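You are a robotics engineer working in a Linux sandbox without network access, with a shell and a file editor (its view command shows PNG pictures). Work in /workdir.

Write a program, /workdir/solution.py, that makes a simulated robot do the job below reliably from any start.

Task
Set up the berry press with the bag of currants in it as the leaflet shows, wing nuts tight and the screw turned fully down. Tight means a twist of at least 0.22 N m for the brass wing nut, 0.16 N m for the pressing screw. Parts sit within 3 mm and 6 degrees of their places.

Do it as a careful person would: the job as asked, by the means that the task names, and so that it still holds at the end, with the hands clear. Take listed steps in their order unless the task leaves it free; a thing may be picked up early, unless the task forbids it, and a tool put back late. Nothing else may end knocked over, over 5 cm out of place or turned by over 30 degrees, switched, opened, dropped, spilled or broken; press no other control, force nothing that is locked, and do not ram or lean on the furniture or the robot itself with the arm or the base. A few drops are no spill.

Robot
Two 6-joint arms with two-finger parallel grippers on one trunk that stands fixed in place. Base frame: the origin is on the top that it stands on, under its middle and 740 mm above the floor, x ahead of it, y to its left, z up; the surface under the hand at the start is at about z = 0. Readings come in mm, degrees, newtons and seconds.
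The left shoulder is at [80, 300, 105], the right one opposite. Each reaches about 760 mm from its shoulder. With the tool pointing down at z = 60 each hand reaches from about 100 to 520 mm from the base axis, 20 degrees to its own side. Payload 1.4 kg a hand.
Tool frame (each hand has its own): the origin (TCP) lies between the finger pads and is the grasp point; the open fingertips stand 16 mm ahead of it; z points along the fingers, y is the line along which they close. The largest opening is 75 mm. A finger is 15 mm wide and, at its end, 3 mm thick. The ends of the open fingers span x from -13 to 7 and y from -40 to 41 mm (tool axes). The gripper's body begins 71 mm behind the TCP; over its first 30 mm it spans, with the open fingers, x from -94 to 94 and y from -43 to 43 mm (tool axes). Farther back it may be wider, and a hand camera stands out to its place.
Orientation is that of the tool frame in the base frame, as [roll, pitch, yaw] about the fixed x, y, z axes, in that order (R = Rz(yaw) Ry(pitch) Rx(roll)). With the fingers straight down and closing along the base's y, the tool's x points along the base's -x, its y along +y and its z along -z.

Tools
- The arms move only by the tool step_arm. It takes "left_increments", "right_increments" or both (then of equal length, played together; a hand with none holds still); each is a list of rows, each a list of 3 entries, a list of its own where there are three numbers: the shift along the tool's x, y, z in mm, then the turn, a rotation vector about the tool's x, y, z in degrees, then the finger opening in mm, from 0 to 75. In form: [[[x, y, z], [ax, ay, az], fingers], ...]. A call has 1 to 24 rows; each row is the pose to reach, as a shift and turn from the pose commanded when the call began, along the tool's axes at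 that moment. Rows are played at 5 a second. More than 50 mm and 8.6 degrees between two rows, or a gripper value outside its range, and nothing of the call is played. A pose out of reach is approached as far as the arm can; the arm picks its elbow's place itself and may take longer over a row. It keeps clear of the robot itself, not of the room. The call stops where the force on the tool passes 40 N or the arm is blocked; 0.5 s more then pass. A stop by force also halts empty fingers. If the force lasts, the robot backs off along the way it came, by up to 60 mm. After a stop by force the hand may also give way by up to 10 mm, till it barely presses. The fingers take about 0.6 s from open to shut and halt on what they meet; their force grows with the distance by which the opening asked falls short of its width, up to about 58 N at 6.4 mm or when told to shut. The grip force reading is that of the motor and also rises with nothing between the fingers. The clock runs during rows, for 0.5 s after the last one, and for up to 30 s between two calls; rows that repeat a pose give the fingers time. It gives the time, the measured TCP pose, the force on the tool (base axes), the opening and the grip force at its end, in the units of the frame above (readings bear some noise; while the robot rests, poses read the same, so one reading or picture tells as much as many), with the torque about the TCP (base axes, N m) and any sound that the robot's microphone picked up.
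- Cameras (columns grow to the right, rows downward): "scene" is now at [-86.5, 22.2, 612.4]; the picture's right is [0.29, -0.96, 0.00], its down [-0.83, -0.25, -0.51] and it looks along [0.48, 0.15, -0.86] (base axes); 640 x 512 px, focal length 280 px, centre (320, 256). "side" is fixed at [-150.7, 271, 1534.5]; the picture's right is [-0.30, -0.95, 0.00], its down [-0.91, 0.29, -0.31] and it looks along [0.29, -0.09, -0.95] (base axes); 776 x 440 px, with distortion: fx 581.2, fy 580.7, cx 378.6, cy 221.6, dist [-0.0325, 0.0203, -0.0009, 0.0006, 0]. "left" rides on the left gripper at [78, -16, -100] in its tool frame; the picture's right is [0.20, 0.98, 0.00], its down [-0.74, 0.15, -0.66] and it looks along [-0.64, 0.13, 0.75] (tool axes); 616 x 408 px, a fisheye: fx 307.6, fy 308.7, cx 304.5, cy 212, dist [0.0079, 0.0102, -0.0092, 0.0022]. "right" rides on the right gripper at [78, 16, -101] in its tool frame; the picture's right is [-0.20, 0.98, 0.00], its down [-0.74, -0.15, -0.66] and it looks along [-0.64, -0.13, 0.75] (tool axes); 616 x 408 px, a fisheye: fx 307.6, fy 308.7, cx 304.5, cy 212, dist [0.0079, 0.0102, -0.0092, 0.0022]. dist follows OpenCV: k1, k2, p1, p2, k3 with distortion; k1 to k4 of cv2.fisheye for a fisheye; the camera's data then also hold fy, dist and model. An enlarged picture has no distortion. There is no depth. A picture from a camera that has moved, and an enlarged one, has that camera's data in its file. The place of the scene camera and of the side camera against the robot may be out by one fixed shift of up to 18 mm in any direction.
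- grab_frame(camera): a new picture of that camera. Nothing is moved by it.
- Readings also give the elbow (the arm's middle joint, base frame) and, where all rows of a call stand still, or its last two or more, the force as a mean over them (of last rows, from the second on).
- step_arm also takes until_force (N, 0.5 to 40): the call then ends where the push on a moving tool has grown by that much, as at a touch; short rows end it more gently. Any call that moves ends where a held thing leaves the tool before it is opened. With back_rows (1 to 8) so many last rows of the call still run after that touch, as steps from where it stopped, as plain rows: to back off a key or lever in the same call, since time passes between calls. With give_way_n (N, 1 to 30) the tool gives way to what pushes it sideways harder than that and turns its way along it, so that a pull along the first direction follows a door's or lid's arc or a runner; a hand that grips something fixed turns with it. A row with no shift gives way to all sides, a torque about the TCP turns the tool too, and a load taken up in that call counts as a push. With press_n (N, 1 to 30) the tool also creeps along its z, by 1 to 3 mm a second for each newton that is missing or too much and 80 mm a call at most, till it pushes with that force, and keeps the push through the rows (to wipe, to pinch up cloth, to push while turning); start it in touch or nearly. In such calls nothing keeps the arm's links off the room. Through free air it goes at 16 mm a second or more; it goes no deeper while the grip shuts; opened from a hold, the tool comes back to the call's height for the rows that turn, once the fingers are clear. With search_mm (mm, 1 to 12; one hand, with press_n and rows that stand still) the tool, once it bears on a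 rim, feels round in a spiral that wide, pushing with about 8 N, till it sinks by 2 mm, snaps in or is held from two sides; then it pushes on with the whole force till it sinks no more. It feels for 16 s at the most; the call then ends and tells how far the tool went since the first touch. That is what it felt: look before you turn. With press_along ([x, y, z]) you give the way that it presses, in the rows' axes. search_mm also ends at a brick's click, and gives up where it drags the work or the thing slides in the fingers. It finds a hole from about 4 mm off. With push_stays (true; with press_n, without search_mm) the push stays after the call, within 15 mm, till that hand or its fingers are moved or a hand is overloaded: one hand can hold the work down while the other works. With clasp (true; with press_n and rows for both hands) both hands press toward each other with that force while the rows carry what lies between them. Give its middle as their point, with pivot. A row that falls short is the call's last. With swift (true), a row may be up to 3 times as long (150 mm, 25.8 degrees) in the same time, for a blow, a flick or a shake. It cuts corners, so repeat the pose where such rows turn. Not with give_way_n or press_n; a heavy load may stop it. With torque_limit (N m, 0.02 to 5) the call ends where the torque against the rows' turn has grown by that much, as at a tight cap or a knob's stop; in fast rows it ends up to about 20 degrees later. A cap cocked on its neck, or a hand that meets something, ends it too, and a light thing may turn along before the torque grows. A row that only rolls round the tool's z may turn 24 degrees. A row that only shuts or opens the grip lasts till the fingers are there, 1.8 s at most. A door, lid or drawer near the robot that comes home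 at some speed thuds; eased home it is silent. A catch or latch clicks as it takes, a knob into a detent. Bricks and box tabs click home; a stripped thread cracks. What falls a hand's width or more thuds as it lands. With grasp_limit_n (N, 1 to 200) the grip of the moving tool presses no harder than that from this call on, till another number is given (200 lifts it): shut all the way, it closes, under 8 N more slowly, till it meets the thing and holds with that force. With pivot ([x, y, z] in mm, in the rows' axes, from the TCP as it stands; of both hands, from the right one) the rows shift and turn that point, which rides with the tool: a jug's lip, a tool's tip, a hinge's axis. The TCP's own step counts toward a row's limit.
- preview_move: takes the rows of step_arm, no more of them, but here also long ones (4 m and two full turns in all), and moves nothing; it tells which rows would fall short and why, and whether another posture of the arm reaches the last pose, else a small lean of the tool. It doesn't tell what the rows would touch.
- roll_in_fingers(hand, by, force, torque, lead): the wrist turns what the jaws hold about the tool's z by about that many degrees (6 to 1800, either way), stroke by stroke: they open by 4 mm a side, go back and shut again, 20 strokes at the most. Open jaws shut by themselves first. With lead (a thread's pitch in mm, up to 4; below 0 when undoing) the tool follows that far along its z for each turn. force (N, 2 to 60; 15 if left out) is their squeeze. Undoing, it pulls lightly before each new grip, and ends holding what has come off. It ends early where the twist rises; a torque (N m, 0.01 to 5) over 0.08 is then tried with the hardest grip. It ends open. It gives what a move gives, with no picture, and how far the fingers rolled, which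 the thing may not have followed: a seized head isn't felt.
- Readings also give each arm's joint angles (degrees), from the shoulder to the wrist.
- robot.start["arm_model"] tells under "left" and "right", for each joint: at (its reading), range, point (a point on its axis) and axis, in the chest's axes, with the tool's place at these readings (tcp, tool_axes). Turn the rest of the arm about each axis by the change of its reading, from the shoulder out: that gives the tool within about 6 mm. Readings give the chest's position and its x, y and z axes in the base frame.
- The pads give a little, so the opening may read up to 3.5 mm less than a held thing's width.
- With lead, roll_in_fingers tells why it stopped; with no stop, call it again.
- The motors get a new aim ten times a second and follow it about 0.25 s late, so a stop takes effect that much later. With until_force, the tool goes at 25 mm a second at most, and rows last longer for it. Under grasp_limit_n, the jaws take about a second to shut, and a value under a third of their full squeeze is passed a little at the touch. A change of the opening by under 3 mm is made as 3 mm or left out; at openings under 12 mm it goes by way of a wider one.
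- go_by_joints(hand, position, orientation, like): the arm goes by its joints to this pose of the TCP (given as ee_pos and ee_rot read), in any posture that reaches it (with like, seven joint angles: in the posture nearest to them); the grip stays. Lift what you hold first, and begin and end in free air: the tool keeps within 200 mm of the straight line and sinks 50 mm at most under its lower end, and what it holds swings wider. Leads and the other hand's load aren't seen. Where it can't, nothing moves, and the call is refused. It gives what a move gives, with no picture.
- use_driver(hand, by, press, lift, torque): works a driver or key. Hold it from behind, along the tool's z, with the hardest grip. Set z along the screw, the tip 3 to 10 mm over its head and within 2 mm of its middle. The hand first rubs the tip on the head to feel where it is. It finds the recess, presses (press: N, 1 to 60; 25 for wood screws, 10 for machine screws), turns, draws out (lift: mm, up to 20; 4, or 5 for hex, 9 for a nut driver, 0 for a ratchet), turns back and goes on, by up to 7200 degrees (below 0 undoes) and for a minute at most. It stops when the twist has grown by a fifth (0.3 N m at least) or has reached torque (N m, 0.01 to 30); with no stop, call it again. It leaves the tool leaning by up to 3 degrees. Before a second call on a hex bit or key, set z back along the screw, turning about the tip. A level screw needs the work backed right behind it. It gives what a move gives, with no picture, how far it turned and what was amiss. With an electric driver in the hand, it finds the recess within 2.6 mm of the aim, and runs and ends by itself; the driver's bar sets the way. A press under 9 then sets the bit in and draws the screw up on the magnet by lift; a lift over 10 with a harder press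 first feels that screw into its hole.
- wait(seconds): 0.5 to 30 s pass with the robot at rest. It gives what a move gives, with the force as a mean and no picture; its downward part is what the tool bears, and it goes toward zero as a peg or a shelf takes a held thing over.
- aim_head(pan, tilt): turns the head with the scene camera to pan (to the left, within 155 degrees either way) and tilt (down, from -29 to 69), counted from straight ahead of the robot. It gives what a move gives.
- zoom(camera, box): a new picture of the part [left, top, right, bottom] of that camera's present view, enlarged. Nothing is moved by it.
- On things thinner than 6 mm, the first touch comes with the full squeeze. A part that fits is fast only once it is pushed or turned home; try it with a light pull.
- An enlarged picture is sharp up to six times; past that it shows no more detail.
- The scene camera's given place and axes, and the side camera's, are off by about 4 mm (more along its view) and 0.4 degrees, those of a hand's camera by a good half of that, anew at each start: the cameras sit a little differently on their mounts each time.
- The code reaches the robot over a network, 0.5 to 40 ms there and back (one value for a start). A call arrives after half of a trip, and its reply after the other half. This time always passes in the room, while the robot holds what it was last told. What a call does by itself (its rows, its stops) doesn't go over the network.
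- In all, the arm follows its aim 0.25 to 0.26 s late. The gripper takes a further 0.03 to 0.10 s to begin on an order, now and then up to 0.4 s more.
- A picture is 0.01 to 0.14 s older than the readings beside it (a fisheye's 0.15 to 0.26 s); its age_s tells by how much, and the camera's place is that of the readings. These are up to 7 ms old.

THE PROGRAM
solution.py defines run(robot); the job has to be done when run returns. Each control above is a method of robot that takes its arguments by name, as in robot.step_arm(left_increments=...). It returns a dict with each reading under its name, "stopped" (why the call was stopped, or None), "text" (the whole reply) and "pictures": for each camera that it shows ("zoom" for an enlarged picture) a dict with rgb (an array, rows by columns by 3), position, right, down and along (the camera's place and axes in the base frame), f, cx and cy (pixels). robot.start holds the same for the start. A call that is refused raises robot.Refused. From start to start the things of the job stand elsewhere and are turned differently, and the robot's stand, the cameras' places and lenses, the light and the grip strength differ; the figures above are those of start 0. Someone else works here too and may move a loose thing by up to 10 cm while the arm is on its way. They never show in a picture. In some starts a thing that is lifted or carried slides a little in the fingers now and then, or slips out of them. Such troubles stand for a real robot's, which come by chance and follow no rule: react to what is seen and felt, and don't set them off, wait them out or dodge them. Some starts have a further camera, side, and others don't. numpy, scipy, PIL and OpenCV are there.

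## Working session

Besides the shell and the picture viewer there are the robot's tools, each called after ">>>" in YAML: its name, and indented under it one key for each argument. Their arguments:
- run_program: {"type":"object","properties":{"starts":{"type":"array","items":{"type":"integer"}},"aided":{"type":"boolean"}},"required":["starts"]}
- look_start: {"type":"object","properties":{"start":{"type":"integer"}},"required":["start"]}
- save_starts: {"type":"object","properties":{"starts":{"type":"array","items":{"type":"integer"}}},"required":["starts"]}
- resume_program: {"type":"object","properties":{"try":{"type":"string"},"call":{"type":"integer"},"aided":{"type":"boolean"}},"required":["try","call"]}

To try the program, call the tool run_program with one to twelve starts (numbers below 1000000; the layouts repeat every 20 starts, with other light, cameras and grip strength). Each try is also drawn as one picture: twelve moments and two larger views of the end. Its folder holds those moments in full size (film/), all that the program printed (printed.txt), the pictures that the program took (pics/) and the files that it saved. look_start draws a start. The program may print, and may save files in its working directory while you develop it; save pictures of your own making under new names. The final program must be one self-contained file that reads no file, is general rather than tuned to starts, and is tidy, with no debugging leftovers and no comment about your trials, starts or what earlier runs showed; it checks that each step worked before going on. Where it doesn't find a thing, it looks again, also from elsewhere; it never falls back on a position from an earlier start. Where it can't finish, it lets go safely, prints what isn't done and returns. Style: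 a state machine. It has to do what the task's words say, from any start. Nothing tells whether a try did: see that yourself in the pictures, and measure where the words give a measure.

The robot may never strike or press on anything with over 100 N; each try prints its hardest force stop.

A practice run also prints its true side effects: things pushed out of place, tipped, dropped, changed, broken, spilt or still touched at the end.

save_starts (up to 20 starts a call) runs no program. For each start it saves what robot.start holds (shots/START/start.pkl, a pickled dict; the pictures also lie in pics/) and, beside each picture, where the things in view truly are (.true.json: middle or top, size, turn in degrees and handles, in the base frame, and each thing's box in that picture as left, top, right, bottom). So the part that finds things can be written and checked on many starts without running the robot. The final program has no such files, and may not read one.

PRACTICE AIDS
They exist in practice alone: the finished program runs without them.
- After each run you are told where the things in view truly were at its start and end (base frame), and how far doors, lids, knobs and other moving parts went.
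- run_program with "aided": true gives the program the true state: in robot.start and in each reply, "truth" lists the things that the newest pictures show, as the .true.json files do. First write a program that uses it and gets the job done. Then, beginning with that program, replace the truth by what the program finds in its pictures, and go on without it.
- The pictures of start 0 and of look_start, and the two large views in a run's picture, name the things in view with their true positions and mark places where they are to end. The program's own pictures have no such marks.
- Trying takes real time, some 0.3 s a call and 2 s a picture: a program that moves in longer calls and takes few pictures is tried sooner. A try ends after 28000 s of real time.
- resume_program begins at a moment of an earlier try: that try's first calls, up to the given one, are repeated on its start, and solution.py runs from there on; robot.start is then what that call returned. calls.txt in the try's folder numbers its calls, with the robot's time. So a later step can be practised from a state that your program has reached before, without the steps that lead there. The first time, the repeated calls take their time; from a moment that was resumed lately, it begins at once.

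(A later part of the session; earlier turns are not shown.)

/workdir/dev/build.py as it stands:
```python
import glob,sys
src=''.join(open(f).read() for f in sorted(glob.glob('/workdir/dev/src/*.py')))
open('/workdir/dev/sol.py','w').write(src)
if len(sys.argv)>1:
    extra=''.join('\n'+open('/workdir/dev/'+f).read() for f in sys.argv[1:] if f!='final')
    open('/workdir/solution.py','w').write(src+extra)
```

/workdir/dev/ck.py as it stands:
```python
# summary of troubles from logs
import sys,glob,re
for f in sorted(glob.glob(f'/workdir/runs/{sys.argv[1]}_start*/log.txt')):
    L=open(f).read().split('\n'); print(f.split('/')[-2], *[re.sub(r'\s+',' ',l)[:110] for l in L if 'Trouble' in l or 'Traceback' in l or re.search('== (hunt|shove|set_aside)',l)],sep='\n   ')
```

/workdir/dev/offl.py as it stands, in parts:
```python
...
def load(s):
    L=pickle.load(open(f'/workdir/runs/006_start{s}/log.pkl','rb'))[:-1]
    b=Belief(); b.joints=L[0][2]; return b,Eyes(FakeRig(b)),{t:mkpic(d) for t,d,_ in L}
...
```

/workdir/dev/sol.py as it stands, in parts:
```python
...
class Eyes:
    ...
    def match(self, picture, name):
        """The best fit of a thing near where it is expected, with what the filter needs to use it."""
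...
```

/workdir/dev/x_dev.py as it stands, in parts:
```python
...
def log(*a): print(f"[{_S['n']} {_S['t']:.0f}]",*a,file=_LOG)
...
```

```bash
cd /workdir/dev && W=190 ./lg 046_start91 319 323; W=190 ./lg 046_start91 330 346 '>' | grep -v press\ OK | tail -30; grep -h "see . disc" /workdir/runs/04[0-5]_start*/log.txt | grep "on press\|press" | awk '{print $6,$7}' | sort | uniq -c | sort -k3 | head -40
```

```text
[319 407] resumed /workdir/runs/045_start91/st/0319_407.00_check.pkl 0.6292528739884155
[319 407] == check | disc disc wall 0
[320 407] see r press OK q0.81 v0.27 inn -0.7 0.0 0.0 -0.1 0.1 0.1 | at 299.9 0.2 0.0
[320 407] see r half 1 OK q0.62 v0.33 inn -0.5 0.8 0.4 0.3 0.1 0.1 | press 0.9 0.6 35.9 0.0 -0.3 89.9
[320 407] see r half 2 OK q0.70 v0.40 inn -0.0 0.1 -0.1 0.2 -0.0 -0.1 | press 1.2 0.5 36.0 0.1 -0.2 -91.0
[320 407] see r pin 1 OK q0.51 v0.32 inn 0.5 0.6 -0.5 0.4 -0.5 0.1 | press -70.6 1.3 52.8 0.1 -0.5 29.7
[320 407] see r pin 1 OK q0.51 v0.32 inn 0.5 0.6 -0.5 0.4 -0.5 0.1 | press -70.6 1.3 52.8 0.1 -0.5 29.7
[320 407] see r pin 2 OK q0.80 v0.23 inn -0.5 0.4 -0.3 0.1 0.9 0.2 | press 72.4 0.1 53.3 -0.0 0.0 -0.5
[320 407] see r pin 2 OK q0.80 v0.23 inn -0.5 0.4 -0.3 0.1 0.9 0.2 | press 72.4 0.1 53.3 -0.0 0.0 -0.5
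[320 407] see r disc OK q0.52 v0.61 inn 0.8 0.2 -0.1 0.0 -0.3 -1.0 | press 1.2 1.0 98.8 0.2 -0.3 44.6
[320 407] == plan | yoke disc wall 2
[320 407] == approach | yoke yoke right lean 32 w33.8 cost 2.5 final True wall 3
[321 411] >r 11r 75.2 -368.7 75.3 | -20.2 -5.8 -33.1 g52 @ 450.5 -350.4 61.0 F -4.8 2.4 -0.8 M -0.07 0.04 -0.06 gap 52.6 0.0 
[322 411] see r yoke OK q0.62 v0.73 inn -1.6 1.2 -1.9 0.3 -1.0 0.4 | at 456.9 -331.6 0.0
[322 411] == grasp | yoke yoke wall 8
[323 413] >r 5r 5.3 -1.8 24.9 | -0.4 -0.7 -0.9 g52 @ 453.1 -342.4 38.2 F -3.4 1.3 -0.1 M 0.00 -0.01 -0.02 gap 52.6 0.1 
[331 418] see r yoke OK q0.62 v0.66 inn 0.6 -0.0 0.1 -0.1 -0.0 0.2 | at 456.1 -331.6 20.3
[331 418] == carry | yoke yoke wall 19
[333 423] see r yoke OK q0.58 v0.66 inn 0.4 -0.1 0.0 -0.1 -0.1 -0.1 | press -1.6 -6.6 192.1 -1.3 -0.4 -0.2
[333 423] == fit | yoke yoke wall 28
[335 425] see r press NO | at 299.9 0.2 0.0
[335 425] see r yoke OK q0.58 v0.65 inn -0.2 -0.3 -0.2 -0.0 -0.1 0.1 | press -1.2 -2.0 178.3 -0.6 0.0 -0.3
[337 426] see r yoke OK q0.58 v0.65 inn 0.0 0.3 -0.1 0.1 -0.2 0.1 | press -1.1 -0.6 179.8 -0.3 0.2 -0.1
[339 428] see r yoke OK q0.62 v0.66 inn -0.0 -0.1 0.3 0.0 0.0 -0.0 | press -0.0 -0.5 180.4 -0.0 0.1 -0.1
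[341 430] see r press NO | at 299.9 0.2 0.0
[341 430] see r yoke OK q0.60 v0.62 inn 0.0 -0.2 -0.1 0.2 -0.1 0.2 | press -0.2 0.4 167.4 0.1 0.2 0.1
[343 431] see r yoke OK q0.58 v0.58 inn 0.2 0.4 -0.1 0.1 -0.1 0.3 | press 0.6 1.0 143.9 0.2 0.4 0.3
[343 431] == release | yoke yoke wall 47
[345 435] == check | yoke yoke wall 50
[346 435] see r half 1 OK q0.64 v0.20 inn -1.3 -0.1 0.4 0.1 -0.1 0.0 | press 1.2 0.3 35.9 0.0 -0.3 89.8
[346 435] see r half 2 OK q0.69 v0.16 inn -0.1 0.3 -0.1 -0.1 -0.0 0.4 | press 1.3 0.5 36.0 0.1 -0.2 -90.8
[346 435] see r pin 1 OK q0.69 v0.52 inn -0.6 -1.7 0.6 -1.3 1.0 -2.8 | press -70.3 1.1 52.7 0.1 -0.4 29.7
[346 435] see r pin 1 OK q0.69 v0.52 inn -0.6 -1.7 0.6 -1.3 1.0 -2.8 | press -70.3 1.1 52.7 0.1 -0.4 29.7
[346 435] see r pin 2 OK q0.81 v0.47 inn 0.5 1.0 -1.4 -0.7 1.1 -0.7 | press 72.6 -0.1 53.2 -0.1 0.1 -0.5
[346 435] see r pin 2 OK q0.81 v0.47 inn 0.5 1.0 -1.4 -0.7 1.1 -0.7 | press 72.6 -0.1 53.2 -0.1 0.1 -0.5
[346 435] see r yoke OK q0.69 v0.60 inn -0.4 -0.4 0.3 -0.0 -1.3 -0.1 | press 0.3 0.3 144.2 -0.0 -1.0 0.2
[346 435] == plan | left nut yoke wall 52
[346 435] FINAL {'grid': '1.4 -1.0 29.1 -0.6 1.3 -179.6', 'right half': '1.3 0.5 36.0 0.1 -0.2 -90.8', 'left half': '1.1 0.4 35.9 0.0 -0.3 89.8', 'front pin': '-70.3 1.1 52.7 0.1 -0.4 29.7',
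      2 OK q0.45
      3 OK q0.47
      3 OK q0.48
      3 OK q0.49
      2 OK q0.50
      5 OK q0.52
      6 OK q0.53
     12 OK q0.54
      9 OK q0.55
     14 OK q0.56
     10 OK q0.57
     18 OK q0.58
     18 OK q0.59
     12 OK q0.60
     13 OK q0.61
     14 OK q0.62
     11 OK q0.63
     16 OK q0.64
     16 OK q0.65
      4 OK q0.66
      8 OK q0.67
      6 OK q0.68
      5 OK q0.70
```

```bash
cd /workdir/dev && python3 - <<'E'
import glob,re,collections
R=collections.defaultdict(list)
for f in sorted(glob.glob('/workdir/runs/0[2-4]*_start*/log.txt')):
    st=None
    for l in open(f):
        m=re.match(r'\[(\d+) \d+\] == (\w+) \| (.*?) wall',l)
        if m: st=(m[2],m[3])
        m=re.match(r'\[(\d+) \d+\]\s+see . (\w+)( \d)? (OK|NO) (q(\d\.\d+))?',l)
        if m and st and st[0]=='check' and m[2] in st[1].split()[:2] and m[2] in('disc','bag','grid','yoke','screw','nut'):
            R[m[2]].append((float(m[6] or 0),m[4],f.split('/')[3],m[1]))
for k,v in R.items():
    v.sort(); print(k,len(v),[(a,b,c[:3]+'/'+c[9:],d) for a,b,c,d in v[:8]])
E
grep -n "clarity" src/b_shapes.py; sed -n 215,238p src/b_shapes.py
```

```text
grid 68 [(0.67, 'OK', '043/82', '82'), (0.68, 'OK', '039/58', '97'), (0.68, 'OK', '039/62', '83'), (0.68, 'OK', '045/91', '87'), (0.7, 'OK', '027/24', '98'), (0.7, 'OK', '040/70', '76'), (0.7, 'OK', '043/84', '91'), (0.71, 'OK', '034/36', '76')]
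bag 60 [(0.71, 'OK', '041/77', '432'), (0.73, 'OK', '042/77', '345'), (0.73, 'OK', '045/91', '286'), (0.74, 'OK', '039/57', '402'), (0.74, 'OK', '043/87', '313'), (0.75, 'OK', '035/45', '402'), (0.75, 'OK', '036/65', '329'), (0.76, 'OK', '034/43', '374')]
disc 66 [(0.52, 'OK', '046/91', '320'), (0.53, 'OK', '039/57', '422'), (0.54, 'OK', '020/0', '370'), (0.54, 'OK', '041/77', '460'), (0.55, 'OK', '020/0', '336'), (0.55, 'OK', '034/39', '523'), (0.55, 'OK', '036/66', '300'), (0.55, 'OK', '041/75', '346')]
yoke 73 [(0.57, 'OK', '027/24', '349'), (0.6, 'OK', '034/38', '360'), (0.6, 'OK', '039/57', '465'), (0.6, 'OK', '040/72', '346'), (0.6, 'OK', '040/78', '374'), (0.61, 'OK', '041/80', '350'), (0.61, 'OK', '043/86', '381'), (0.61, 'OK', '045/89', '346')]
nut 105 [(0.58, 'OK', '040/78', '423'), (0.59, 'OK', '036/60', '587'), (0.63, 'OK', '034/42', '481'), (0.64, 'OK', '039/57', '595'), (0.66, 'OK', '036/65', '593'), (0.66, 'OK', '038/52', '854'), (0.66, 'OK', '041/80', '379'), (0.66, 'OK', '043/82', '498')]
screw 55 [(0.19, 'NO', '027/23', '709'), (0.26, 'NO', '030/33', '668'), (0.28, 'NO', '030/33', '670'), (0.31, 'NO', '027/23', '711'), (0.32, 'NO', '027/24', '720'), (0.37, 'OK', '027/24', '722'), (0.63, 'OK', '022/7', '687'), (0.64, 'OK', '035/45', '567')]
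193:    clarity: float = 1
226:    "bag": Kind(Shape(bag_solids()), "purple", 0, (HERE, turn(X, 90)), squeeze=20, clarity=0.8),
231:    "screw": Kind(Shape(screw_solids()), "steel", 180, (turn(X, 85.6),), clarity=0.85),
        return [turn(X, tilt) @ turn(Z, spin) for tilt in tilts for spin in
                np.linspace(0, self.period, int(self.period * np.sin(np.radians(tilt)) / step) + 1, endpoint=False)]


NUT_ROLLS = (0, -20, 20)
KINDS = {
    "press": Kind(Shape(press_solids()), "green", 360, likenesses=(180,)),
    "grid": Kind(Shape(grid_solids()), None, 180, likenesses=(30, 60, 90, 120, 150), most_tilt=90),
    "half": Kind(Shape(half_solids()), "dark", 360, (HERE, turn(Y, 90), turn(Y, -90), turn(X, 180)),
                 likenesses=tuple(STAVE * k for k in (-3, -2, -1, 1, 2, 3))),
    "pin": Kind(Shape(pin_solids()), "steel", 0, (turn(X, 86.4),), head=PIN_SHAFT),
    "bag": Kind(Shape(bag_solids()), "purple", 0, (HERE, turn(X, 90)), squeeze=20, clarity=0.8),
    "disc": Kind(Shape(disc_solids()), "green", 0),
    "yoke": Kind(Shape(yoke_solids()), "green", 180),
    "nut": Kind(Shape(nut_solids()), "brass", 180,
                (HERE, turn(X, 32), *turn(X, 90) @ turn(Z, NUT_ROLLS), *turn(X, [130, 180]))),
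    "screw": Kind(Shape(screw_solids()), "steel", 180, (turn(X, 85.6),), clarity=0.85),
    "holder": Kind(Shape(holder_solids()), None, 360, likenesses=(180,)),
    "foot": Kind(Shape(foot_solids()), "steel", 180),
    "leaflet": Kind(Shape(leaflet_solids()), "pale", 360),
    "basin": Kind(Shape([lathe([(0, 0), (58, 0), (80, 20), (95, 50), (105, 86), (0, 86)], sides=40)]), "pale", 0),
}
MAST = Shape([tube(0, 50, 0, 15), hull([(x - z * 0.29, y, z) for x in (-28, 28) for y in (-28, 28) for z in (0, 480)])])
TRUNK = Shape([tube(0, 46, 0, 350)])
```

```bash
cd /workdir/dev && ./cf; python3 build.py x_dev.py; cat cfg.json | head -c 600
```

```text
{"draw": 1, "stop": 99, "states": ["survey", "calibrate", "sweep", "plan", "approach", "grasp", "carry", "fit", "release", "hunt", "search", "check", "prepare_nut", "wind", "tighten_nut", "prepare_screw", "stir", "tighten_screw", "leave", "recover", "set_aside", "give_up", "finish", "audit", "shove", "set_down"], "keep": 0}
```

>>> run_program:
  starts: [94,95,96,97,98,99]

```text
start 94: the program ran to its end; ended at 1109 s after 755 calls; force stops 0; side effects: none; picture: runs/047_start94/film.png
truly, at the start (base frame, mm): wooden drain grid middle [481.0, 469.0, 8.0], turned -56.0 degrees; stave basket half middle [235.0, 239.0, 45.0], turned 117.0 degrees; stave basket half middle [238.0, 413.0, 45.0], turned -130.0 degrees; brass-headed pin middle [274.0, -309.0, 47.0], turned -89.0 degrees; brass-headed pin middle [274.0, -365.0, 47.0], turned -89.0 degrees; tied bag of currants middle [480.0, 263.0, 37.0], turned 31.0 degrees; green pressing disc middle [184.0, 77.0, 14.0], turned -171.0 degrees; green yoke middle [453.0, -334.0, 9.0], turned -108.0 degrees; brass wing nut middle [141.0,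 -144.0, 11.0], turned -168.0 degrees; brass wing nut middle [523.0, -53.0, 11.0], turned -64.0 degrees; pressing screw middle [150.0, -70.0, 10.0], turned 176.0 degrees; pin holder middle [312.0, -336.0, 20.0], turned -89.0 degrees; must basin middle [690.0, 530.0, 43.0], turned -90.0 degrees; berry press leaflet middle [692.0, -16.0, 133.0], turned -90.0 degrees
truly, at the end (base frame, mm): wooden drain grid middle [350.0, 51.0, 38.0], turned -91.0 degrees; stave basket half middle [352.0, 24.0, 81.0], turned 91.0 degrees; stave basket half middle [351.0, 77.0, 81.0], turned -89.0 degrees; brass-headed pin middle [424.0, 51.0, 94.0], turned -44.0 degrees; brass-headed pin middle [279.0, 50.0, 94.0], turned -28.0 degrees; tied bag of currants middle [350.0, 50.0, 83.0], turned -13.0 degrees; green pressing disc middle [352.0, 49.0, 112.0], turned -155.0 degrees; green yoke middle [350.0, 51.0, 153.0], turned -90.0 degrees; brass wing nut middle [350.0, 150.0, 169.0], turned -144.0 degrees; brass wing nut middle [350.0, -50.0, 169.0], turned -58.0 degrees; pressing screw middle [350.0, 51.0, 170.0], turned 117.0 degrees
The press is set up.
done 11 {} {'right half': 1} sim 1109 wall 1578 calls 755 rss 465

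start 95: the program ran to its end; ended at 1080 s after 711 calls; force stops 0; side effects: none; picture: runs/047_start95/film.png
truly, at the start (base frame, mm): wooden drain grid middle [453.0, 297.0, 8.0], turned -113.0 degrees; stave basket half middle [134.0, -136.0, 45.0], turned 101.0 degrees; stave basket half middle [262.0, 251.0, 45.0], turned -27.0 degrees; brass-headed pin middle [153.0, -523.0, 47.0], turned -63.0 degrees; brass-headed pin middle [179.0, -573.0, 47.0], turned -63.0 degrees; tied bag of currants middle [448.0, 89.0, 37.0], turned -101.0 degrees; green pressing disc middle [276.0, -376.0, 14.0], turned 101.0 degrees; green yoke middle [460.0, -286.0, 9.0], turned 81.0 degrees; brass wing nut middle [545.0, -388.0, 11.0], turned -114.0 degrees; brass wing nut middle [502.0, -68.0, 11.0], turned 50.0 degrees; pressing screw middle [490.0, -479.0, 10.0], turned 9.0 degrees; must basin middle [690.0, 330.0, 43.0], turned -90.0 degrees; berry press leaflet middle [699.0, -176.0, 133.0], turned -88.0 degrees; pin holder middle [200.0, -531.0, 20.0], turned -63.0 degrees
truly, at the end (base frame, mm): wooden drain grid middle [350.0, -149.0, 38.0], turned 91.0 degrees; stave basket half middle [350.0, -176.0, 81.0], turned 90.0 degrees; stave basket half middle [350.0, -124.0, 81.0], turned -90.0 degrees; brass-headed pin middle [278.0, -150.0, 94.0], turned 45.0 degrees; brass-headed pin middle [422.0, -150.0, 94.0], turned 1.0 degrees; tied bag of currants middle [349.0, -151.0, 83.0], turned -112.0 degrees; green pressing disc middle [349.0, -150.0, 112.0], turned 173.0 degrees; green yoke middle [350.0, -150.0, 153.0], turned 90.0 degrees; brass wing nut middle [350.0, -50.0, 169.0], turned -141.0 degrees; brass wing nut middle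 [350.0, -250.0, 169.0], turned -25.0 degrees; pressing screw middle [350.0, -150.0, 170.0], turned 75.0 degrees; pin holder middle [200.0, -531.0, 20.0], turned -63.0 degrees
The press is set up.
done 11 {} {} sim 1080 wall 1586 calls 711 rss 505

start 96: the program ran to its end; ended at 1177 s after 828 calls; force stops 0; side effects: none; picture: runs/047_start96/film.png
truly, at the start (base frame, mm): wooden drain grid middle [496.0, 114.0, 8.0], turned -16.0 degrees; stave basket half middle [170.0, 106.0, 45.0], turned -127.0 degrees; stave basket half middle [319.0, 269.0, 45.0], turned -61.0 degrees; brass-headed pin middle [270.0, -369.0, 47.0], turned -108.0 degrees; brass-headed pin middle [252.0, -422.0, 47.0], turned -108.0 degrees; tied bag of currants middle [514.0, -37.0, 37.0], turned 104.0 degrees; green pressing disc middle [185.0, -113.0, 14.0], turned 16.0 degrees; green yoke middle [495.0, -471.0, 9.0], turned -24.0 degrees; brass wing nut middle [520.0, -267.0, 11.0], turned 73.0 degrees; brass wing nut middle [165.0, -361.0, 11.0], turned -90.0 degrees; pressing screw middle [270.0, -255.0, 10.0], turned 174.0 degrees; pin holder middle [297.0, -408.0, 20.0], turned -108.0 degrees; must basin middle [690.0, 430.0, 43.0], turned -90.0 degrees; berry press leaflet middle [704.0, -39.0, 133.0], turned -92.0 degrees
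truly, at the end (base frame, mm): wooden drain grid middle [349.0, -50.0, 38.0], turned -88.0 degrees; stave basket half middle [350.0, -76.0, 81.0], turned 90.0 degrees; stave basket half middle [350.0, -24.0, 81.0], turned -90.0 degrees; brass-headed pin middle [423.0, -50.0, 94.0], turned -58.0 degrees; brass-headed pin middle [278.0, -50.0, 94.0], turned -44.0 degrees; tied bag of currants middle [351.0, -49.0, 83.0], turned 105.0 degrees; green pressing disc middle [351.0, -50.0, 112.0], turned 45.0 degrees; green yoke middle [350.0, -49.0, 153.0], turned 90.0 degrees; brass wing nut middle [350.0, 50.0, 169.0], turned 37.0 degrees; brass wing nut middle [350.0, -150.0, 169.0], turned 21.0 degrees; pressing screw middle [350.0, -49.0, 170.0], turned 75.0 degrees
The press is set up.
done 11 {} {'left half': 1, 'right half': 1} sim 1177 wall 1737 calls 828 rss 516

start 97: the program ran to its end; ended at 1216 s after 831 calls; force stops 0; side effects: none; picture: runs/047_start97/film.png
truly, at the start (base frame, mm): wooden drain grid middle [453.0, 608.0, 8.0], turned -165.0 degrees; stave basket half middle [257.0, 413.0, 45.0], turned -101.0 degrees; stave basket half middle [177.0, 573.0, 45.0], turned 31.0 degrees; brass-headed pin middle [281.0, -122.0, 47.0], turned -88.0 degrees; brass-headed pin middle [283.0, -178.0, 47.0], turned -88.0 degrees; tied bag of currants middle [513.0, 381.0, 37.0], turned -86.0 degrees; green pressing disc middle [144.0, 83.0, 14.0], turned 2.0 degrees; green yoke middle [478.0, 45.0, 9.0], turned -121.0 degrees; brass wing nut middle [324.0, -18.0, 11.0], turned 102.0 degrees; brass wing nut middle [335.0, -314.0, 11.0], turned -104.0 degrees; pressing screw middle [418.0, -190.0, 10.0], turned 106.0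 degrees; pin holder middle [320.0, -149.0, 20.0], turned -88.0 degrees
truly, at the end (base frame, mm): wooden drain grid middle [350.0, 201.0, 38.0], turned 90.0 degrees; stave basket half middle [350.0, 174.0, 81.0], turned 89.0 degrees; stave basket half middle [350.0, 226.0, 81.0], turned -90.0 degrees; brass-headed pin middle [279.0, 201.0, 94.0], turned -43.0 degrees; brass-headed pin middle [422.0, 200.0, 94.0], turned -26.0 degrees; tied bag of currants middle [350.0, 200.0, 83.0], turned -96.0 degrees; green pressing disc middle [350.0, 200.0, 112.0], turned 47.0 degrees; green yoke middle [350.0, 200.0, 153.0], turned -90.0 degrees; brass wing nut middle [350.0, 300.0, 169.0], turned 174.0 degrees; brass wing nut middle [350.0, 100.0, 169.0], turned -145.0 degrees; pressing screw middle [350.0, 200.0, 170.0], turned 126.0 degrees
right half: the half has slipped out of the fingers
screw: the right arm was stopped: stopped in row 6 (right hand): the held thing left the tool; the commanded pose is now the measured one
The press is set up.
done 11 {'right half': 1, 'screw': 1} {'left half': 2} sim 1216 wall 1694 calls 831 rss 483

start 98: the program ran to its end; ended at 1104 s after 786 calls; force stops 0; side effects: none; picture: runs/047_start98/film.png
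truly, at the start (base frame, mm): wooden drain grid middle [437.0, 581.0, 8.0], turned -64.0 degrees; stave basket half middle [261.0, 304.0, 45.0], turned 157.0 degrees; stave basket half middle [244.0, 563.0, 45.0], turned -158.0 degrees; brass-headed pin middle [270.0, -199.0, 47.0], turned -74.0 degrees; brass-headed pin middle [286.0, -253.0, 47.0], turned -74.0 degrees; tied bag of currants middle [453.0, 422.0, 37.0], turned -72.0 degrees; green pressing disc middle [134.0, 120.0, 14.0], turned 145.0 degrees; green yoke middle [526.0, -183.0, 9.0], turned 17.0 degrees; brass wing nut middle [89.0, -49.0, 11.0], turned -72.0 degrees; brass wing nut middle [474.0, 275.0, 11.0], turned -149.0 degrees; pressing screw middle [498.0, -47.0, 10.0], turned 104.0 degrees; pin holder middle [315.0, -216.0, 20.0], turned -74.0 degrees; berry press leaflet middle [706.0, 221.0, 133.0], turned -87.0 degrees
truly, at the end (base frame, mm): wooden drain grid middle [349.0, 150.0, 38.0], turned -89.0 degrees; stave basket half middle [350.0, 124.0, 81.0], turned 90.0 degrees; stave basket half middle [350.0, 176.0, 81.0], turned -89.0 degrees; brass-headed pin middle [278.0, 149.0, 94.0], turned -44.0 degrees; brass-headed pin middle [423.0, 151.0, 94.0], turned -16.0 degrees; tied bag of currants middle [351.0, 150.0, 83.0], turned -112.0 degrees; green pressing disc middle [351.0, 150.0, 112.0], turned 159.0 degrees; green yoke middle [350.0, 150.0, 153.0], turned 91.0 degrees; brass wing nut middle [350.0, 50.0, 169.0], turned -147.0 degrees; brass wing nut middle [350.0, 250.0, 169.0], turned -114.0 degrees; pressing screw middle [350.0, 150.0, 170.0], turned 129.0 degrees
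The press is set up.
done 11 {} {'yoke': 1} sim 1104 wall 1607 calls 786 rss 495

start 99: the program ran to its end; ended at 1119 s after 725 calls; force stops 0; side effects: none; picture: runs/047_start99/film.png
truly, at the start (base frame, mm): wooden drain grid middle [351.0, 345.0, 8.0], turned 18.0 degrees; stave basket half middle [325.0, 136.0, 45.0], turned 58.0 degrees; stave basket half middle [148.0, 74.0, 45.0], turned 178.0 degrees; brass-headed pin middle [309.0, -334.0, 47.0], turned -103.0 degrees; brass-headed pin middle [296.0, -389.0, 47.0], turned -103.0 degrees; tied bag of currants middle [501.0, 163.0, 37.0], turned -133.0 degrees; green pressing disc middle [151.0, -83.0, 14.0], turned 81.0 degrees; green yoke middle [441.0, -364.0, 9.0], turned -87.0 degrees; brass wing nut middle [555.0, -18.0, 11.0], turned 43.0 degrees; brass wing nut middle [223.0, -253.0, 11.0], turned -149.0 degrees; pressing screw middle [511.0, -159.0, 10.0], turned -36.0 degrees; pin holder middle [340.0, -370.0, 20.0], turned -103.0 degrees; must basin middle [690.0, 430.0, 43.0], turned -90.0 degrees; berry press leaflet middle [704.0, -66.0, 133.0], turned -90.0 degrees
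truly, at the end (base frame, mm): wooden drain grid middle [350.0, -50.0, 38.0], turned -90.0 degrees; stave basket half middle [350.0, -77.0, 81.0], turned 89.0 degrees; stave basket half middle [350.0, -24.0, 81.0], turned -90.0 degrees; brass-headed pin middle [422.0, -51.0, 94.0], turned -90.0 degrees; brass-headed pin middle [278.0, -50.0, 94.0], turned -47.0 degrees; tied bag of currants middle [349.0, -50.0, 83.0], turned -162.0 degrees; green pressing disc middle [350.0, -50.0, 112.0], turned 107.0 degrees; green yoke middle [350.0, -50.0, 153.0], turned -90.0 degrees; brass wing nut middle [350.0, 50.0, 169.0], turned 53.0 degrees; brass wing nut middle [350.0, -150.0, 169.0], turned -67.0 degrees; pressing screw middle [350.0, -50.0, 170.0], turned 75.0 degrees
The press is set up.
done 11 {} {} sim 1120 wall 1551 calls 725 rss 476
```

```bash
cd /workdir/dev; python3 ck.py 047; grep -n "== check | yoke" -A14 /workdir/runs/047_start98/log.txt | cut -c1-170 | head -50; grep -n "Trouble" -B8 -A12 /workdir/runs/047_start97/log.txt | cut -c1-200 | head -70
```

```text
047_start94
047_start95
   [67 122] == hunt | grid grid wall 165
047_start96
047_start97
   [127 186] !! Trouble the half has slipped out of the fingers
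   [128 188] == hunt | right half half 2 wall 250
   [709 1060] !! Trouble the right arm was stopped: stopped in row 6 (right hand): the held thing left the tool; 
   [710 1061] == hunt | screw screw wall 1477
047_start98
047_start99
   [87 145] == hunt | left half half 1 wall 192
578:[326 390] == check | yoke yoke  wall 623
579-[327 390]     see r press OK q0.75 v0.06 inn -0.2 -1.7 -0.4 -0.3 0.2 -0.2 | on table -1.0 -0.6 0.0 0.0 0.0 -0.0 | at 349.1 149.4 0.0
580-[327 390]     see r half 1 OK q0.71 v0.14 inn -0.0 0.2 0.3 -0.4 -0.1 -0.4 | on press 0.4 -0.3 -0.4 0.1 -0.0 0.9 | press 0.4 -0.3 35.8 0.0 -0.1 90.9
581-[327 390]     see r half 2 OK q0.75 v0.05 inn -0.2 -0.8 1.2 -1.2 -0.6 -0.1 | on press 0.4 -0.5 -0.3 -0.2 -0.0 0.0 | press 0.4 -0.5 35.9 -0.1 -0.2 -90.0
582-[327 390]     see r pin 1 OK q0.79 v0.46 inn 0.4 -0.6 0.4 0.6 -0.6 0.8 | on press 0.4 -0.6 0.5 -0.6 0.3 0.6 | press 72.1 -0.6 53.3 -0.6 0.2 -14.4
583-[327 390]     see r pin 1 OK q0.79 v0.46 inn 0.4 -0.6 0.4 0.6 -0.6 0.8 | on press 0.4 -0.6 0.5 -0.6 0.3 0.6 | press 72.1 -0.6 53.3 -0.6 0.2 -14.4
584-[327 390]     see r pin 2 NO  | on press 0.2 -0.8 -1.6 0.4 0.2 0.6 | press -71.5 -0.8 51.2 0.3 0.3 -29.4
585-[327 390]     see r pin 2 NO  | on press 0.2 -0.8 -1.6 0.4 0.2 0.6 | press -71.5 -0.8 51.2 0.3 0.3 -29.4
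586-[327 390]     see r yoke OK q0.63 v0.62 inn -5.1 -8.4 -0.4 0.0 -1.0 0.2 | on press 2.3 3.0 -1.7 0.3 -1.1 0.4 | press 2.3 3.0 142.2 0.3 -1.1 0.4
587-[327 390] == plan | left nut yoke  wall 624
588-[327 390] == approach | yoke yoke right lean 40 w33.8 cost 2.2 final True wall 625
589-[328 392]   > step_arm r 3r 27.9 2.5 3.4 | -6.6 4.2 -7.3 g52  @ 347.1 136.3 211.7 F 2.0 0.9 0.5 M 0.06 -0.01 -0.03 gap 52.1 0.0  
590-[329 392]     see r press OK q0.74 v0.06 inn -0.0 -1.3 -0.1 -0.2 -0.3 -0.2 | on table -1.0 -0.6 0.0 0.0 0.0 -0.0 | at 349.1 149.4 0.0
591-[329 392]     see r yoke OK q0.59 v0.68 inn -1.1 -1.8 1.1 -0.1 0.2 -0.1 | on press 1.7 1.9 -1.0 0.3 -0.9 0.4 | press 1.7 1.9 142.9 0.3 -0.9 0.4
592-[329 392] == grasp | yoke yoke  wall 627
--
615:[343 403] == check | yoke yoke  wall 644
616-[344 403]     see r press OK q0.74 v0.05 inn 2.4 -1.1 1.9 -0.0 -0.7 -0.2 | on table -1.0 -0.6 0.0 0.0 0.0 -0.0 | at 349.0 149.4 0.0
617-[344 403]     see r half 1 OK q0.68 v0.20 inn 0.1 -0.1 0.4 -0.1 -0.3 -0.3 | on press 0.4 -0.2 -0.4 0.1 -0.0 0.8 | press 0.4 -0.2 35.8 0.0 -0.1 90.8
618-[344 403]     see r half 2 OK q0.70 v0.22 inn -0.3 0.1 -0.1 -0.0 0.1 0.1 | on press 0.4 -0.4 -0.3 -0.2 -0.0 0.1 | press 0.4 -0.4 35.9 -0.1 -0.2 -89.9
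619-[344 403]     see r pin 1 OK q0.87 v0.42 inn 0.4 1.9 -1.1 1.0 1.1 -0.1 | on press 0.2 -0.4 0.4 -0.4 0.4 0.6 | press 71.9 -0.4 53.2 -0.5 0.3 -14.4
620-[344 403]     see r pin 1 OK q0.87 v0.42 inn 0.4 1.9 -1.1 1.0 1.1 -0.1 | on press 0.2 -0.4 0.4 -0.4 0.4 0.6 | press 71.9 -0.4 53.2 -0.5 0.3 -14.4
621-[344 403]     see r pin 2 OK q0.76 v0.54 inn -1.8 1.1 0.5 -0.4 1.1 0.3 | on press 0.0 0.3 -0.8 0.2 0.2 0.7 | press -71.7 0.3 52.0 0.2 0.2 -29.3
622-[344 403]     see r pin 2 OK q0.76 v0.54 inn -1.8 1.1 0.5 -0.4 1.1 0.3 | on press 0.0 0.3 -0.8 0.2 0.2 0.7 | press -71.7 0.3 52.0 0.2 0.2 -29.3
623-[344 403]     see r yoke OK q0.62 v0.73 inn 1.0 0.5 -0.0 0.1 -0.9 0.6 | on press 0.4 0.2 0.0 0.0 -0.8 0.6 | press 0.4 0.2 143.9 0.0 -0.8 0.6
624-[344 403] == plan | left nut yoke  wall 646
625-[345 410]   > step_arm r 24r 679.3 -143.0 -560.5 | 87.4 5.9 103.3 g52  @ 263.2 -753.4 196.3 F -2.7 4.6 -3.0 M -0.08 0.01 0.06 gap 52.1 0.0  
626-[346 413]   > step_arm r 12r 230.2 -382.5 -171.6 | 40.9 0.8 50.1 g52  @ -211.2 -697.3 186.0 F -1.9 -3.1 1.6 M 0.06 -0.03 0.03 gap 52.1 0.1  
627-[346 413] == approach | left nut nut 1 left lean 32 w43 cost 3.3 final True wall 655
628-[347 418]   > step_arm l 24r 629.8 -323.7 -370.4 | -101.1 -4.0 -145.0 g57  @ 465.0 292.9 59.1 F -4.7 -1.4 -0.2 M 0.05 0.00 0.04 gap 57.5 0.0  
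629-[348 419]   > step_arm l 1r -0.0 0.0 0.0 | -0.0 0.0 0.0 g57  @ 465.0 292.0 59.1 F 0.1 0.4 0.5 M 0.01 -0.02 0.03 gap 57.5 0.0  
154-[121 179]     see l half 2 OK q0.68 v0.83 inn -0.1 -1.9 -0.1 -0.1 -0.0 -0.2 | on table -1.7 -1.7 0.8 0.2 -0.1 0.8 | at 204.8 525.0 0.8
155-[121 179] == grasp | right half half 2  wall 241
156-[122 181]   > step_arm l 4r 6.0 -1.5 22.5 | -0.1 -0.1 -0.2 g22  @ 260.5 538.7 118.5 F 0.2 -0.6 1.4 M -0.04 -0.01 -0.01 gap 22.4 0.1  
157-[123 181]     see l half 2 OK q0.66 v0.83 inn -0.1 2.0 -0.4 0.0 0.0 0.3 | on table -2.8 -1.2 0.7 0.2 -0.1 1.2 | at 203.8 525.5 0.7
158-[124 183]   > step_arm l 5r 1.9 0.2 20.3 | -0.4 -0.1 -0.3 g22  @ 256.1 544.8 99.5 F -0.5 0.6 2.2 M 0.00 0.03 0.05 gap 22.4 0.0  
159-[125 183]     see l half 2 OK q0.66 v0.80 inn 0.1 0.5 -0.6 0.1 -0.0 -0.1 | on table -3.0 -1.1 0.6 0.3 -0.0 1.1 | at 203.6 525.6 0.6
160-[126 185]   > step_arm l 3r 0.0 -0.0 0.0 | 0.0 0.0 0.0 g0 grasp_limit_n=60 @ 256.5 545.1 99.2 F -2.5 -2.3 0.3 M 0.05 -0.06 0.04 gap 6.0 60.0  
161-[127 186]   > step_arm l 4r -10.5 0.3 -22.7 | 0.0 0.0 0.0 g0  @ 257.3 546.5 122.4 F -0.3 -0.1 -1.5 M 0.05 -0.04 0.04 gap 0.0 43.0 stopped in row 4 (left hand): the held thing left the tool; the co
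162:[127 186] !! Trouble the half has slipped out of the fingers
163-[127 186] == recover | right half half 2  wall 249
164-[128 188]   > wait r  seconds=1 @ -219.6 -692.4 182.1 F -0.1 -0.6 0.0 M -0.04 0.02 0.04 gap 75.0 0.1  
165-[128 188] == hunt | right half half 2  wall 250
166-[128 188] == search | right half half 2  wall 250
167-[129 191]   > step_arm l 11r 9.0 145.7 -53.0 | 21.6 4.3 54.0 g0  @ 146.9 449.7 170.0 F 2.6 -0.4 2.8 M 0.04 -0.03 0.04 gap 0.0 42.9  
168-[130 192]   > step_arm l 1r -0.0 0.0 -0.0 | 0.0 0.0 0.0 g75  @ 146.7 448.4 169.1 F -0.4 0.1 1.0 M 0.01 -0.02 0.02 gap 75.0 0.0  
169-[131 192]       sift 0.50 q0.66 t0 229 538 45 | 0.50L q0.62 t0 229 538 45 | 0.50 q0.59 t180 229 538 45 | 0.46L q0.62 t0 223 528 55
170-[131 192]       sift 0.50L q0.62 t0 229 538 45 | 0.46L q0.62 t13 225 531 52 | 0.43L q0.61 t13 221 524 51 | 0.50L q0.52 t180 229 534 45
171-[131 192]     discover l half 2 217.2 550.2 0.0 FOUND 229.1 535.4 45.0 tilt 0 10s
172-[132 204]   > step_arm l 14r -19.5 -17.5 34.8 | 27.4 4.8 -91.9 g75  @ 173.3 465.6 141.5 F 0.5 1.0 2.3 M 0.02 0.04 -0.02 gap 75.0 0.0  
173-[133 204]     see l half 2 OK q0.68 v0.95 inn -0.4 0.6 -0.0 0.0 0.2 0.0 | on table -0.4 -2.8 0.0 0.0 0.0 -1.6 | at 211.7 514.7 -0.0
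174-[133 204]       tint half 2 0.90
--
1155-[703 1053]     see r screw OK q0.54 v0.91 inn 1.6 -0.1 0.0 0.3 -0.0 0.6 | on table 3.2 3.3 0.0 0.0 0.0 -1.6 | at 377.6 -201.5 6.7
1156-[704 1054]   > step_arm r 5r 0.8 0.1 18.3 | 0.2 0.1 0.1 g28  @ 453.1 -207.7 20.4 F 0.1 -0.2 1.1 M 0.02 0.01 0.03 gap 27.6 0.1  
1157-[705 1054]     see r screw OK q0.61 v0.93 inn 0.1 0.5 -0.1 0.1 -0.0 0.4 | on table 3.3 3.3 0.0 0.0 0.0 -1.6 | at 377.8 -201.6 6.7
1158-[706 1056]   > step_arm r 3r 0.0 0.0 0.0 | 0.0 0.0 0.0 g0 grasp_limit_n=60 @ 453.6 -207.7 19.9 F -3.9 -0.1 0.1 M 0.00 -0.05 -0.04 gap 11.3 60.2  
1159-[707 1057]   > step_arm r 4r 0.9 0.3 -25.0 | 0.0 0.0 0.0 g0  @ 453.4 -208.5 40.5 F 1.1 -0.4 -3.9 M 0.01 -0.05 0.02 gap 11.3 60.2  
1160-[708 1057]     see r screw OK q0.55 v0.73 inn 0.4 0.5 -1.6 -0.1 -0.1 -2.2 | on right 0.6 -0.7 3.1 0.3 -1.9 0.0 | at 376.3 -202.5 28.2
1161-[708 1057] == carry | screw screw  wall 1472
1162-[709 1060]   > step_arm r 19r 173.2 -234.0 -5.2 | 3.3 7.6 -104.4 g0  @ 436.4 -181.1 99.4 F -1.3 0.3 -0.2 M -0.01 -0.02 -0.02 gap 0.0 46.0 stopped in row 6 (right hand): the held thing left the to
1163:[709 1060] !! Trouble the right arm was stopped: stopped in row 6 (right hand): the held thing left the tool; the commanded pose is now the measured one
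1164-[709 1060] == recover | screw screw  wall 1475
1165-[710 1061]   > wait r  seconds=1 @ 436.4 -181.1 99.4 F -0.6 -0.3 0.8 M 0.00 0.02 0.01 gap 0.0 46.3  
1166-[710 1061] == hunt | screw screw  wall 1477
1167-[710 1061] == search | screw screw  wall 1477
1168-[711 1065]   > step_arm r 14r 45.6 -144.3 -80.9 | -5.1 -11.3 -76.7 g0  @ 286.5 -222.1 167.4 F 2.6 0.8 2.0 M 0.06 -0.03 0.01 gap 0.0 46.1  
1169-[712 1066]   > step_arm r 1r 0.0 0.0 -0.0 | 0.0 0.0 0.0 g75  @ 285.0 -223.7 167.5 F 2.6 0.9 1.3 M 0.03 0.02 -0.01 gap 75.0 0.2  
1170-[713 1066]     see r holder OK q0.74 v0.90 inn -0.8 1.6 1.2 0.4 -0.7 -0.4 | on table -1.8 1.7 0.0 0.0 0.0 0.5 | at 318.2 -148.3 0.0
1171-[713 1066]     see r holder OK q0.74 v0.90 inn 0.0 0.1 -0.0 0.1 -0.3 -0.0 | on table -1.9 1.9 0.0 0.0 0.0 0.5 | at 318.1 -148.1 0.0
1172-[713 1066]     see r screw NO q0.31 v0.75 inn 0.7 -3.1 -1.2 0.5 -1.3 27.0 | on holder 0.0 0.0 0.0 0.0 0.0 0.0 | at 347.1 -147.1 6.0
1173-[713 1066]       sift 0.56 q0.88 t86 404 -201 10 | 0.56L q0.77 t86 404 -201 10 | 0.48L q0.74 t86 392 -204 20 | 0.42 q0.78 t86 468 -193 10
1174-[713 1066]     discover r screw 397.5 -171.4 0.0 FOUND 403.8 -203.0 10.0 tilt 86 1s
1175-[714 1070]   > step_arm r 12r -71.6 -1.9 58.9 | 19.2 14.1 -78.4 g75  @ 365.6 -199.0 130.6 F 0.7 -1.1 1.2 M 0.03 0.03 -0.01 gap 75.0 0.1  
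```

```bash
cd /workdir && ls; ls dev | head -120 | tr '\n' ' '; ls runs | head -5; ls runs/001_start0/pics 2>/dev/null | head -20; df -h /workdir | tail -1
```

```text
dev
m.png
m0.png
m1.png
pics
runs
shots
solution.py
start0
build.py c1.py c10.py c11.py c2.py c3.py c4.py c5.py c6.py c7.py c8.py c9.py calcore.py calposes.pkl calshapes.py cf cfg.json ck.py col.pkl cr.py crop.py e1.py ed.py ed1.py ed2.py ed3.py ed4.py ed5.py ed6.py ed7.py f1.py f2.py f3.py fstat.py k0.py k1.py kin.py lg o1.txt o2.txt offl.py offl2.py old_helpers.py ov.py p_bag.json p_base.json p_disc.json p_grid.json p_half.json p_holder.json p_nut.json p_pin.json p_screw.json p_yoke.json qstat.py sheet.py sol.py sol_old.py sol_prev.py src src_bak1 src_bak10 src_bak11 src_bak2 src_bak3 src_bak4 src_bak5 src_bak6 src_bak7 src_bak8 src_bak9 sstat.py sub.py t1.py t10.py t11.py t12.py t13.py t14.py t15.py t16.py t17.py t18.py t2.py t20.py t21.py t22.py t3.py t30.py t31.py t32.py t33.py t34.py t35.py t4.py t40.py t41.py t42.py t43.py t44.py t45.py t46.py t47.py t48.py t49.py t5.py t50.py t51.py t52.py t53.py t54.py t5a.txt t5a0.txt t5b.txt t5b0.txt t6.py t60.py t7.py t8.py t9.py 002_start0
003_start0
004_start0
005_start0
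005_start12
/dev/vda        252G   15G   67G  18% /
```

```bash
cd /workdir && ls runs/002_start0 runs/002_start0/pics | head -40; ls pics | head; ls runs/047_start94/pics | sed -n 1,40p | tr '\n' ' '
```

```text
runs/002_start0:
calls.txt
film
film.png
printed.txt
solution.py
000_left.json 000_left.png 000_right.json 000_right.png 000_scene.json 000_scene.png 000_side.json 000_side.png 007_zoom.json 007_zoom.png 008_zoom.json 008_zoom.png 010_scene.json 010_scene.png 011_zoom.json 011_zoom.png 013_scene.json 013_scene.png 014_zoom.json 014_zoom.png 015_zoom.json 015_zoom.png 016_zoom.json 016_zoom.png 017_zoom.json 017_zoom.png 018_zoom.json 018_zoom.png 020_scene.json 020_scene.png 021_zoom.json 021_zoom.png 022_zoom.json 022_zoom.png 023_zoom.json 023_zoom.png 024_zoom.json 024_zoom.png 026_scene.json 026_scene.png ls: cannot access 'runs/002_start0/pics': No such file or directory
```

View /workdir/runs/047_start97/film.png

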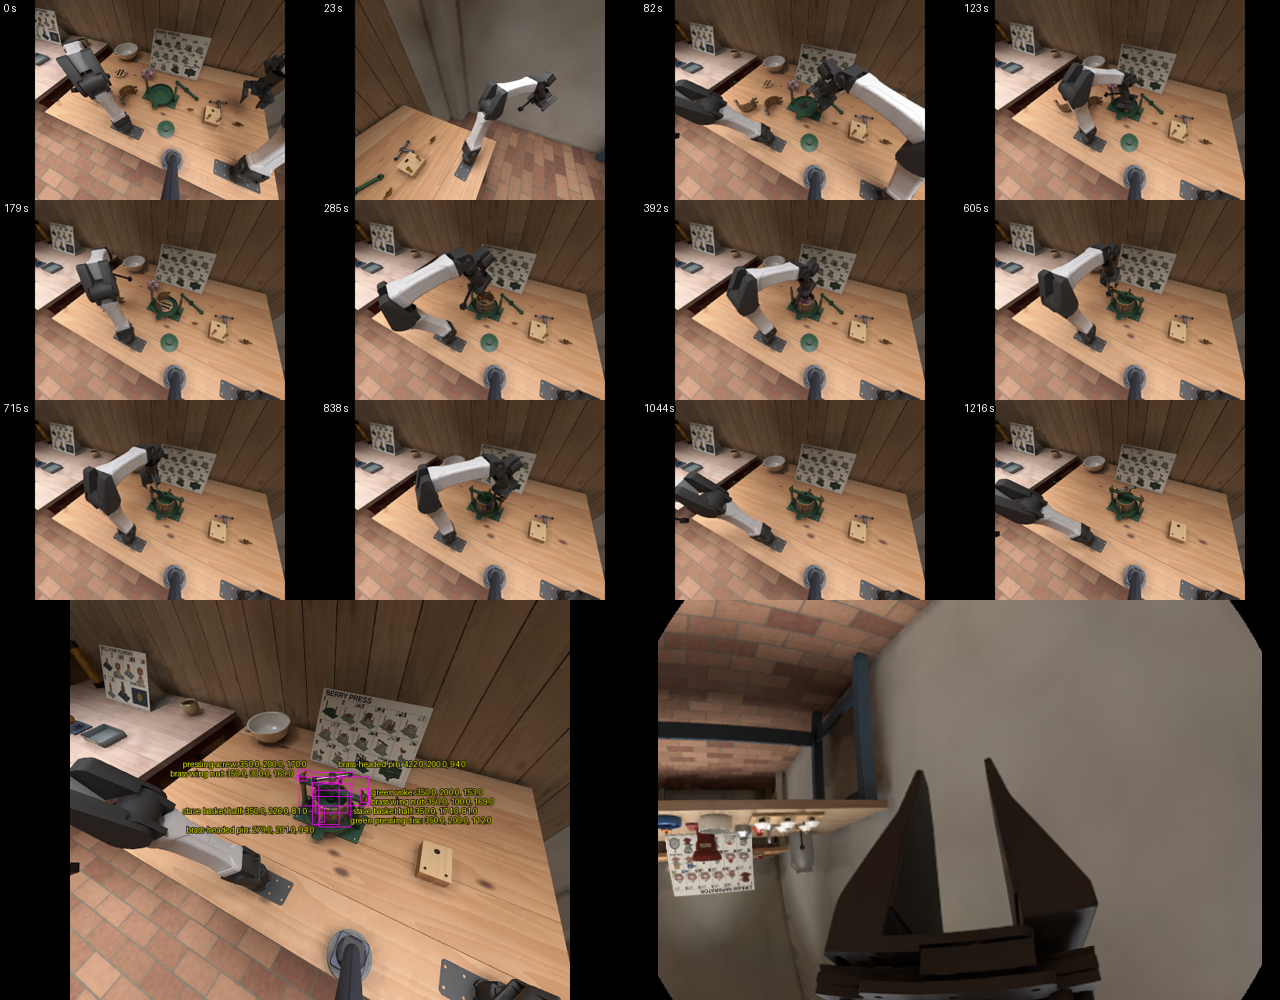

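```bash
cd /workdir && python3 - <<'E'
import cv2,glob,json,numpy as np
fs=sorted(glob.glob('runs/047_start94/pics/*_zoom.png'))[:6]
for f in fs: print(f,cv2.imread(f).shape, json.load(open(f[:-3]+'json')).get('along'))
fs=sorted(glob.glob('runs/00[2-5]_start0/**/*zoom.png',recursive=True)); print(fs[:10])
print(glob.glob('**/*leaf*',recursive=True)[:10])
E
ls pics start0/pics; ls -la m0.png m1.png
```

```text
runs/047_start94/pics/007_zoom.png (512, 640, 3) [0.4807, 0.0816, -0.8731]
runs/047_start94/pics/008_zoom.png (512, 640, 3) [0.4807, 0.0816, -0.8731]
runs/047_start94/pics/011_zoom.png (512, 640, 3) [0.7807, -0.3008, -0.5478]
runs/047_start94/pics/014_zoom.png (512, 640, 3) [0.7624, 0.2904, -0.5783]
runs/047_start94/pics/015_zoom.png (512, 640, 3) [0.7624, 0.2904, -0.5783]
runs/047_start94/pics/016_zoom.png (512, 640, 3) [0.7624, 0.2904, -0.5783]
[]
[]
pics:

start0/pics:
000_left.json
000_left.png
000_right.json
000_right.png
000_scene.json
000_scene.png
000_side.json
000_side.png
-rw-r--r-- 1 agent agent 3822236 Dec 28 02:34 m0.png
-rw-r--r-- 1 agent agent 2941139 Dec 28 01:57 m1.png
```

```bash
cd /workdir && cat > solution.py <<'E'
import numpy as np
def run(robot):
    t=[x for x in robot.start['truth'] if 'leaflet' in str(x.get('name',x))][0]
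    print(t)
    m=np.array(t['middle'])
    r=robot.aim_head(pan=float(np.degrees(np.arctan2(m[1],m[0]+80))),tilt=33.)
    p=robot.grab_frame(camera='scene')['pictures']['scene']
    d=m-np.array(p['position']); z=d@p['along']; u=p['cx']+p['f']*(d@p['right'])/z; v=p['cy']+p['f']*(d@p['down'])/z
    for dx in (-35,35):
        robot.zoom(camera='scene',box=[int(u+dx-48),int(v-45),int(u+dx+48),int(v+40)])
E
```

```text
(no output)
```

>>> run_program:
  starts: [91]
  aided: true

```text
start 91: the program crashed; ended at 0 s after 0 calls; force stops 0; side effects: none; picture: runs/048_start91/film.png
truly, at the start (base frame, mm): wooden drain grid middle [507.0, 290.0, 8.0], turned -93.0 degrees; stave basket half middle [140.0, 121.0, 45.0], turned -76.0 degrees; stave basket half middle [263.0, 377.0, 45.0], turned 37.0 degrees; brass-headed pin middle [245.0, -342.0, 47.0], turned -97.0 degrees; brass-headed pin middle [239.0, -398.0, 47.0], turned -97.0 degrees; tied bag of currants middle [441.0, 137.0, 37.0], turned -139.0 degrees; green pressing disc middle [297.0, -232.0, 14.0], turned -120.0 degrees; green yoke middle [459.0, -333.0, 9.0], turned -97.0 degrees; brass wing nut middle [139.0, -426.0, 11.0], turned -7.0 degrees; brass wing nut middle [289.0, -468.0, 11.0], turned -131.0 degrees; pressing screw middle [115.0, -90.0, 10.0], turned -92.0 degrees; pin holder middle [280.0, -375.0, 20.0], turned -97.0 degrees; must basin middle [640.0, 480.0, 43.0], turned -90.0 degrees; berry press leaflet middle [637.0, -40.0, 133.0], turned -86.0 degrees
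truly, at the end (base frame, mm): wooden drain grid middle [507.0, 290.0, 8.0], turned -93.0 degrees; stave basket half middle [140.0, 121.0, 45.0], turned -76.0 degrees; stave basket half middle [263.0, 377.0, 45.0], turned 37.0 degrees; brass-headed pin middle [245.0, -342.0, 47.0], turned -97.0 degrees; brass-headed pin middle [239.0, -398.0, 47.0], turned -97.0 degrees; tied bag of currants middle [441.0, 137.0, 37.0], turned -139.0 degrees; green pressing disc middle [297.0, -232.0, 14.0], turned -120.0 degrees; green yoke middle [459.0, -333.0, 9.0], turned -97.0 degrees; brass wing nut middle [139.0, -426.0, 11.0], turned -7.0 degrees; brass wing nut middle [289.0, -468.0, 11.0], turned -131.0 degrees; pressing screw middle [115.0, -90.0, 10.0], turned -92.0 degrees; pin holder middle [280.0, -375.0, 20.0], turned -97.0 degrees; must basin middle [640.0, 480.0, 43.0], turned -90.0 degrees; berry press leaflet middle [637.0, -40.0, 133.0], turned -86.0 degrees
{'name': 'berry press leaflet', 'centre': [637.0, -40.0, 133.0], 'size': [420.0, 193.0, 265.0], 'yaw': -86.0, 'tilt': 0, 'foot_top_z': [0.0, 265.0]}
Traceback (most recent call last):
  File "solution.py", line 5, in run
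    m=np.array(t['middle'])
               ~^^^^^^^^^^
KeyError: 'middle'
```

```bash
cd /workdir && sed -i "s/t\['middle'\]/t['centre']/; /print(t)/d" solution.py
```

```text
(no output)
```

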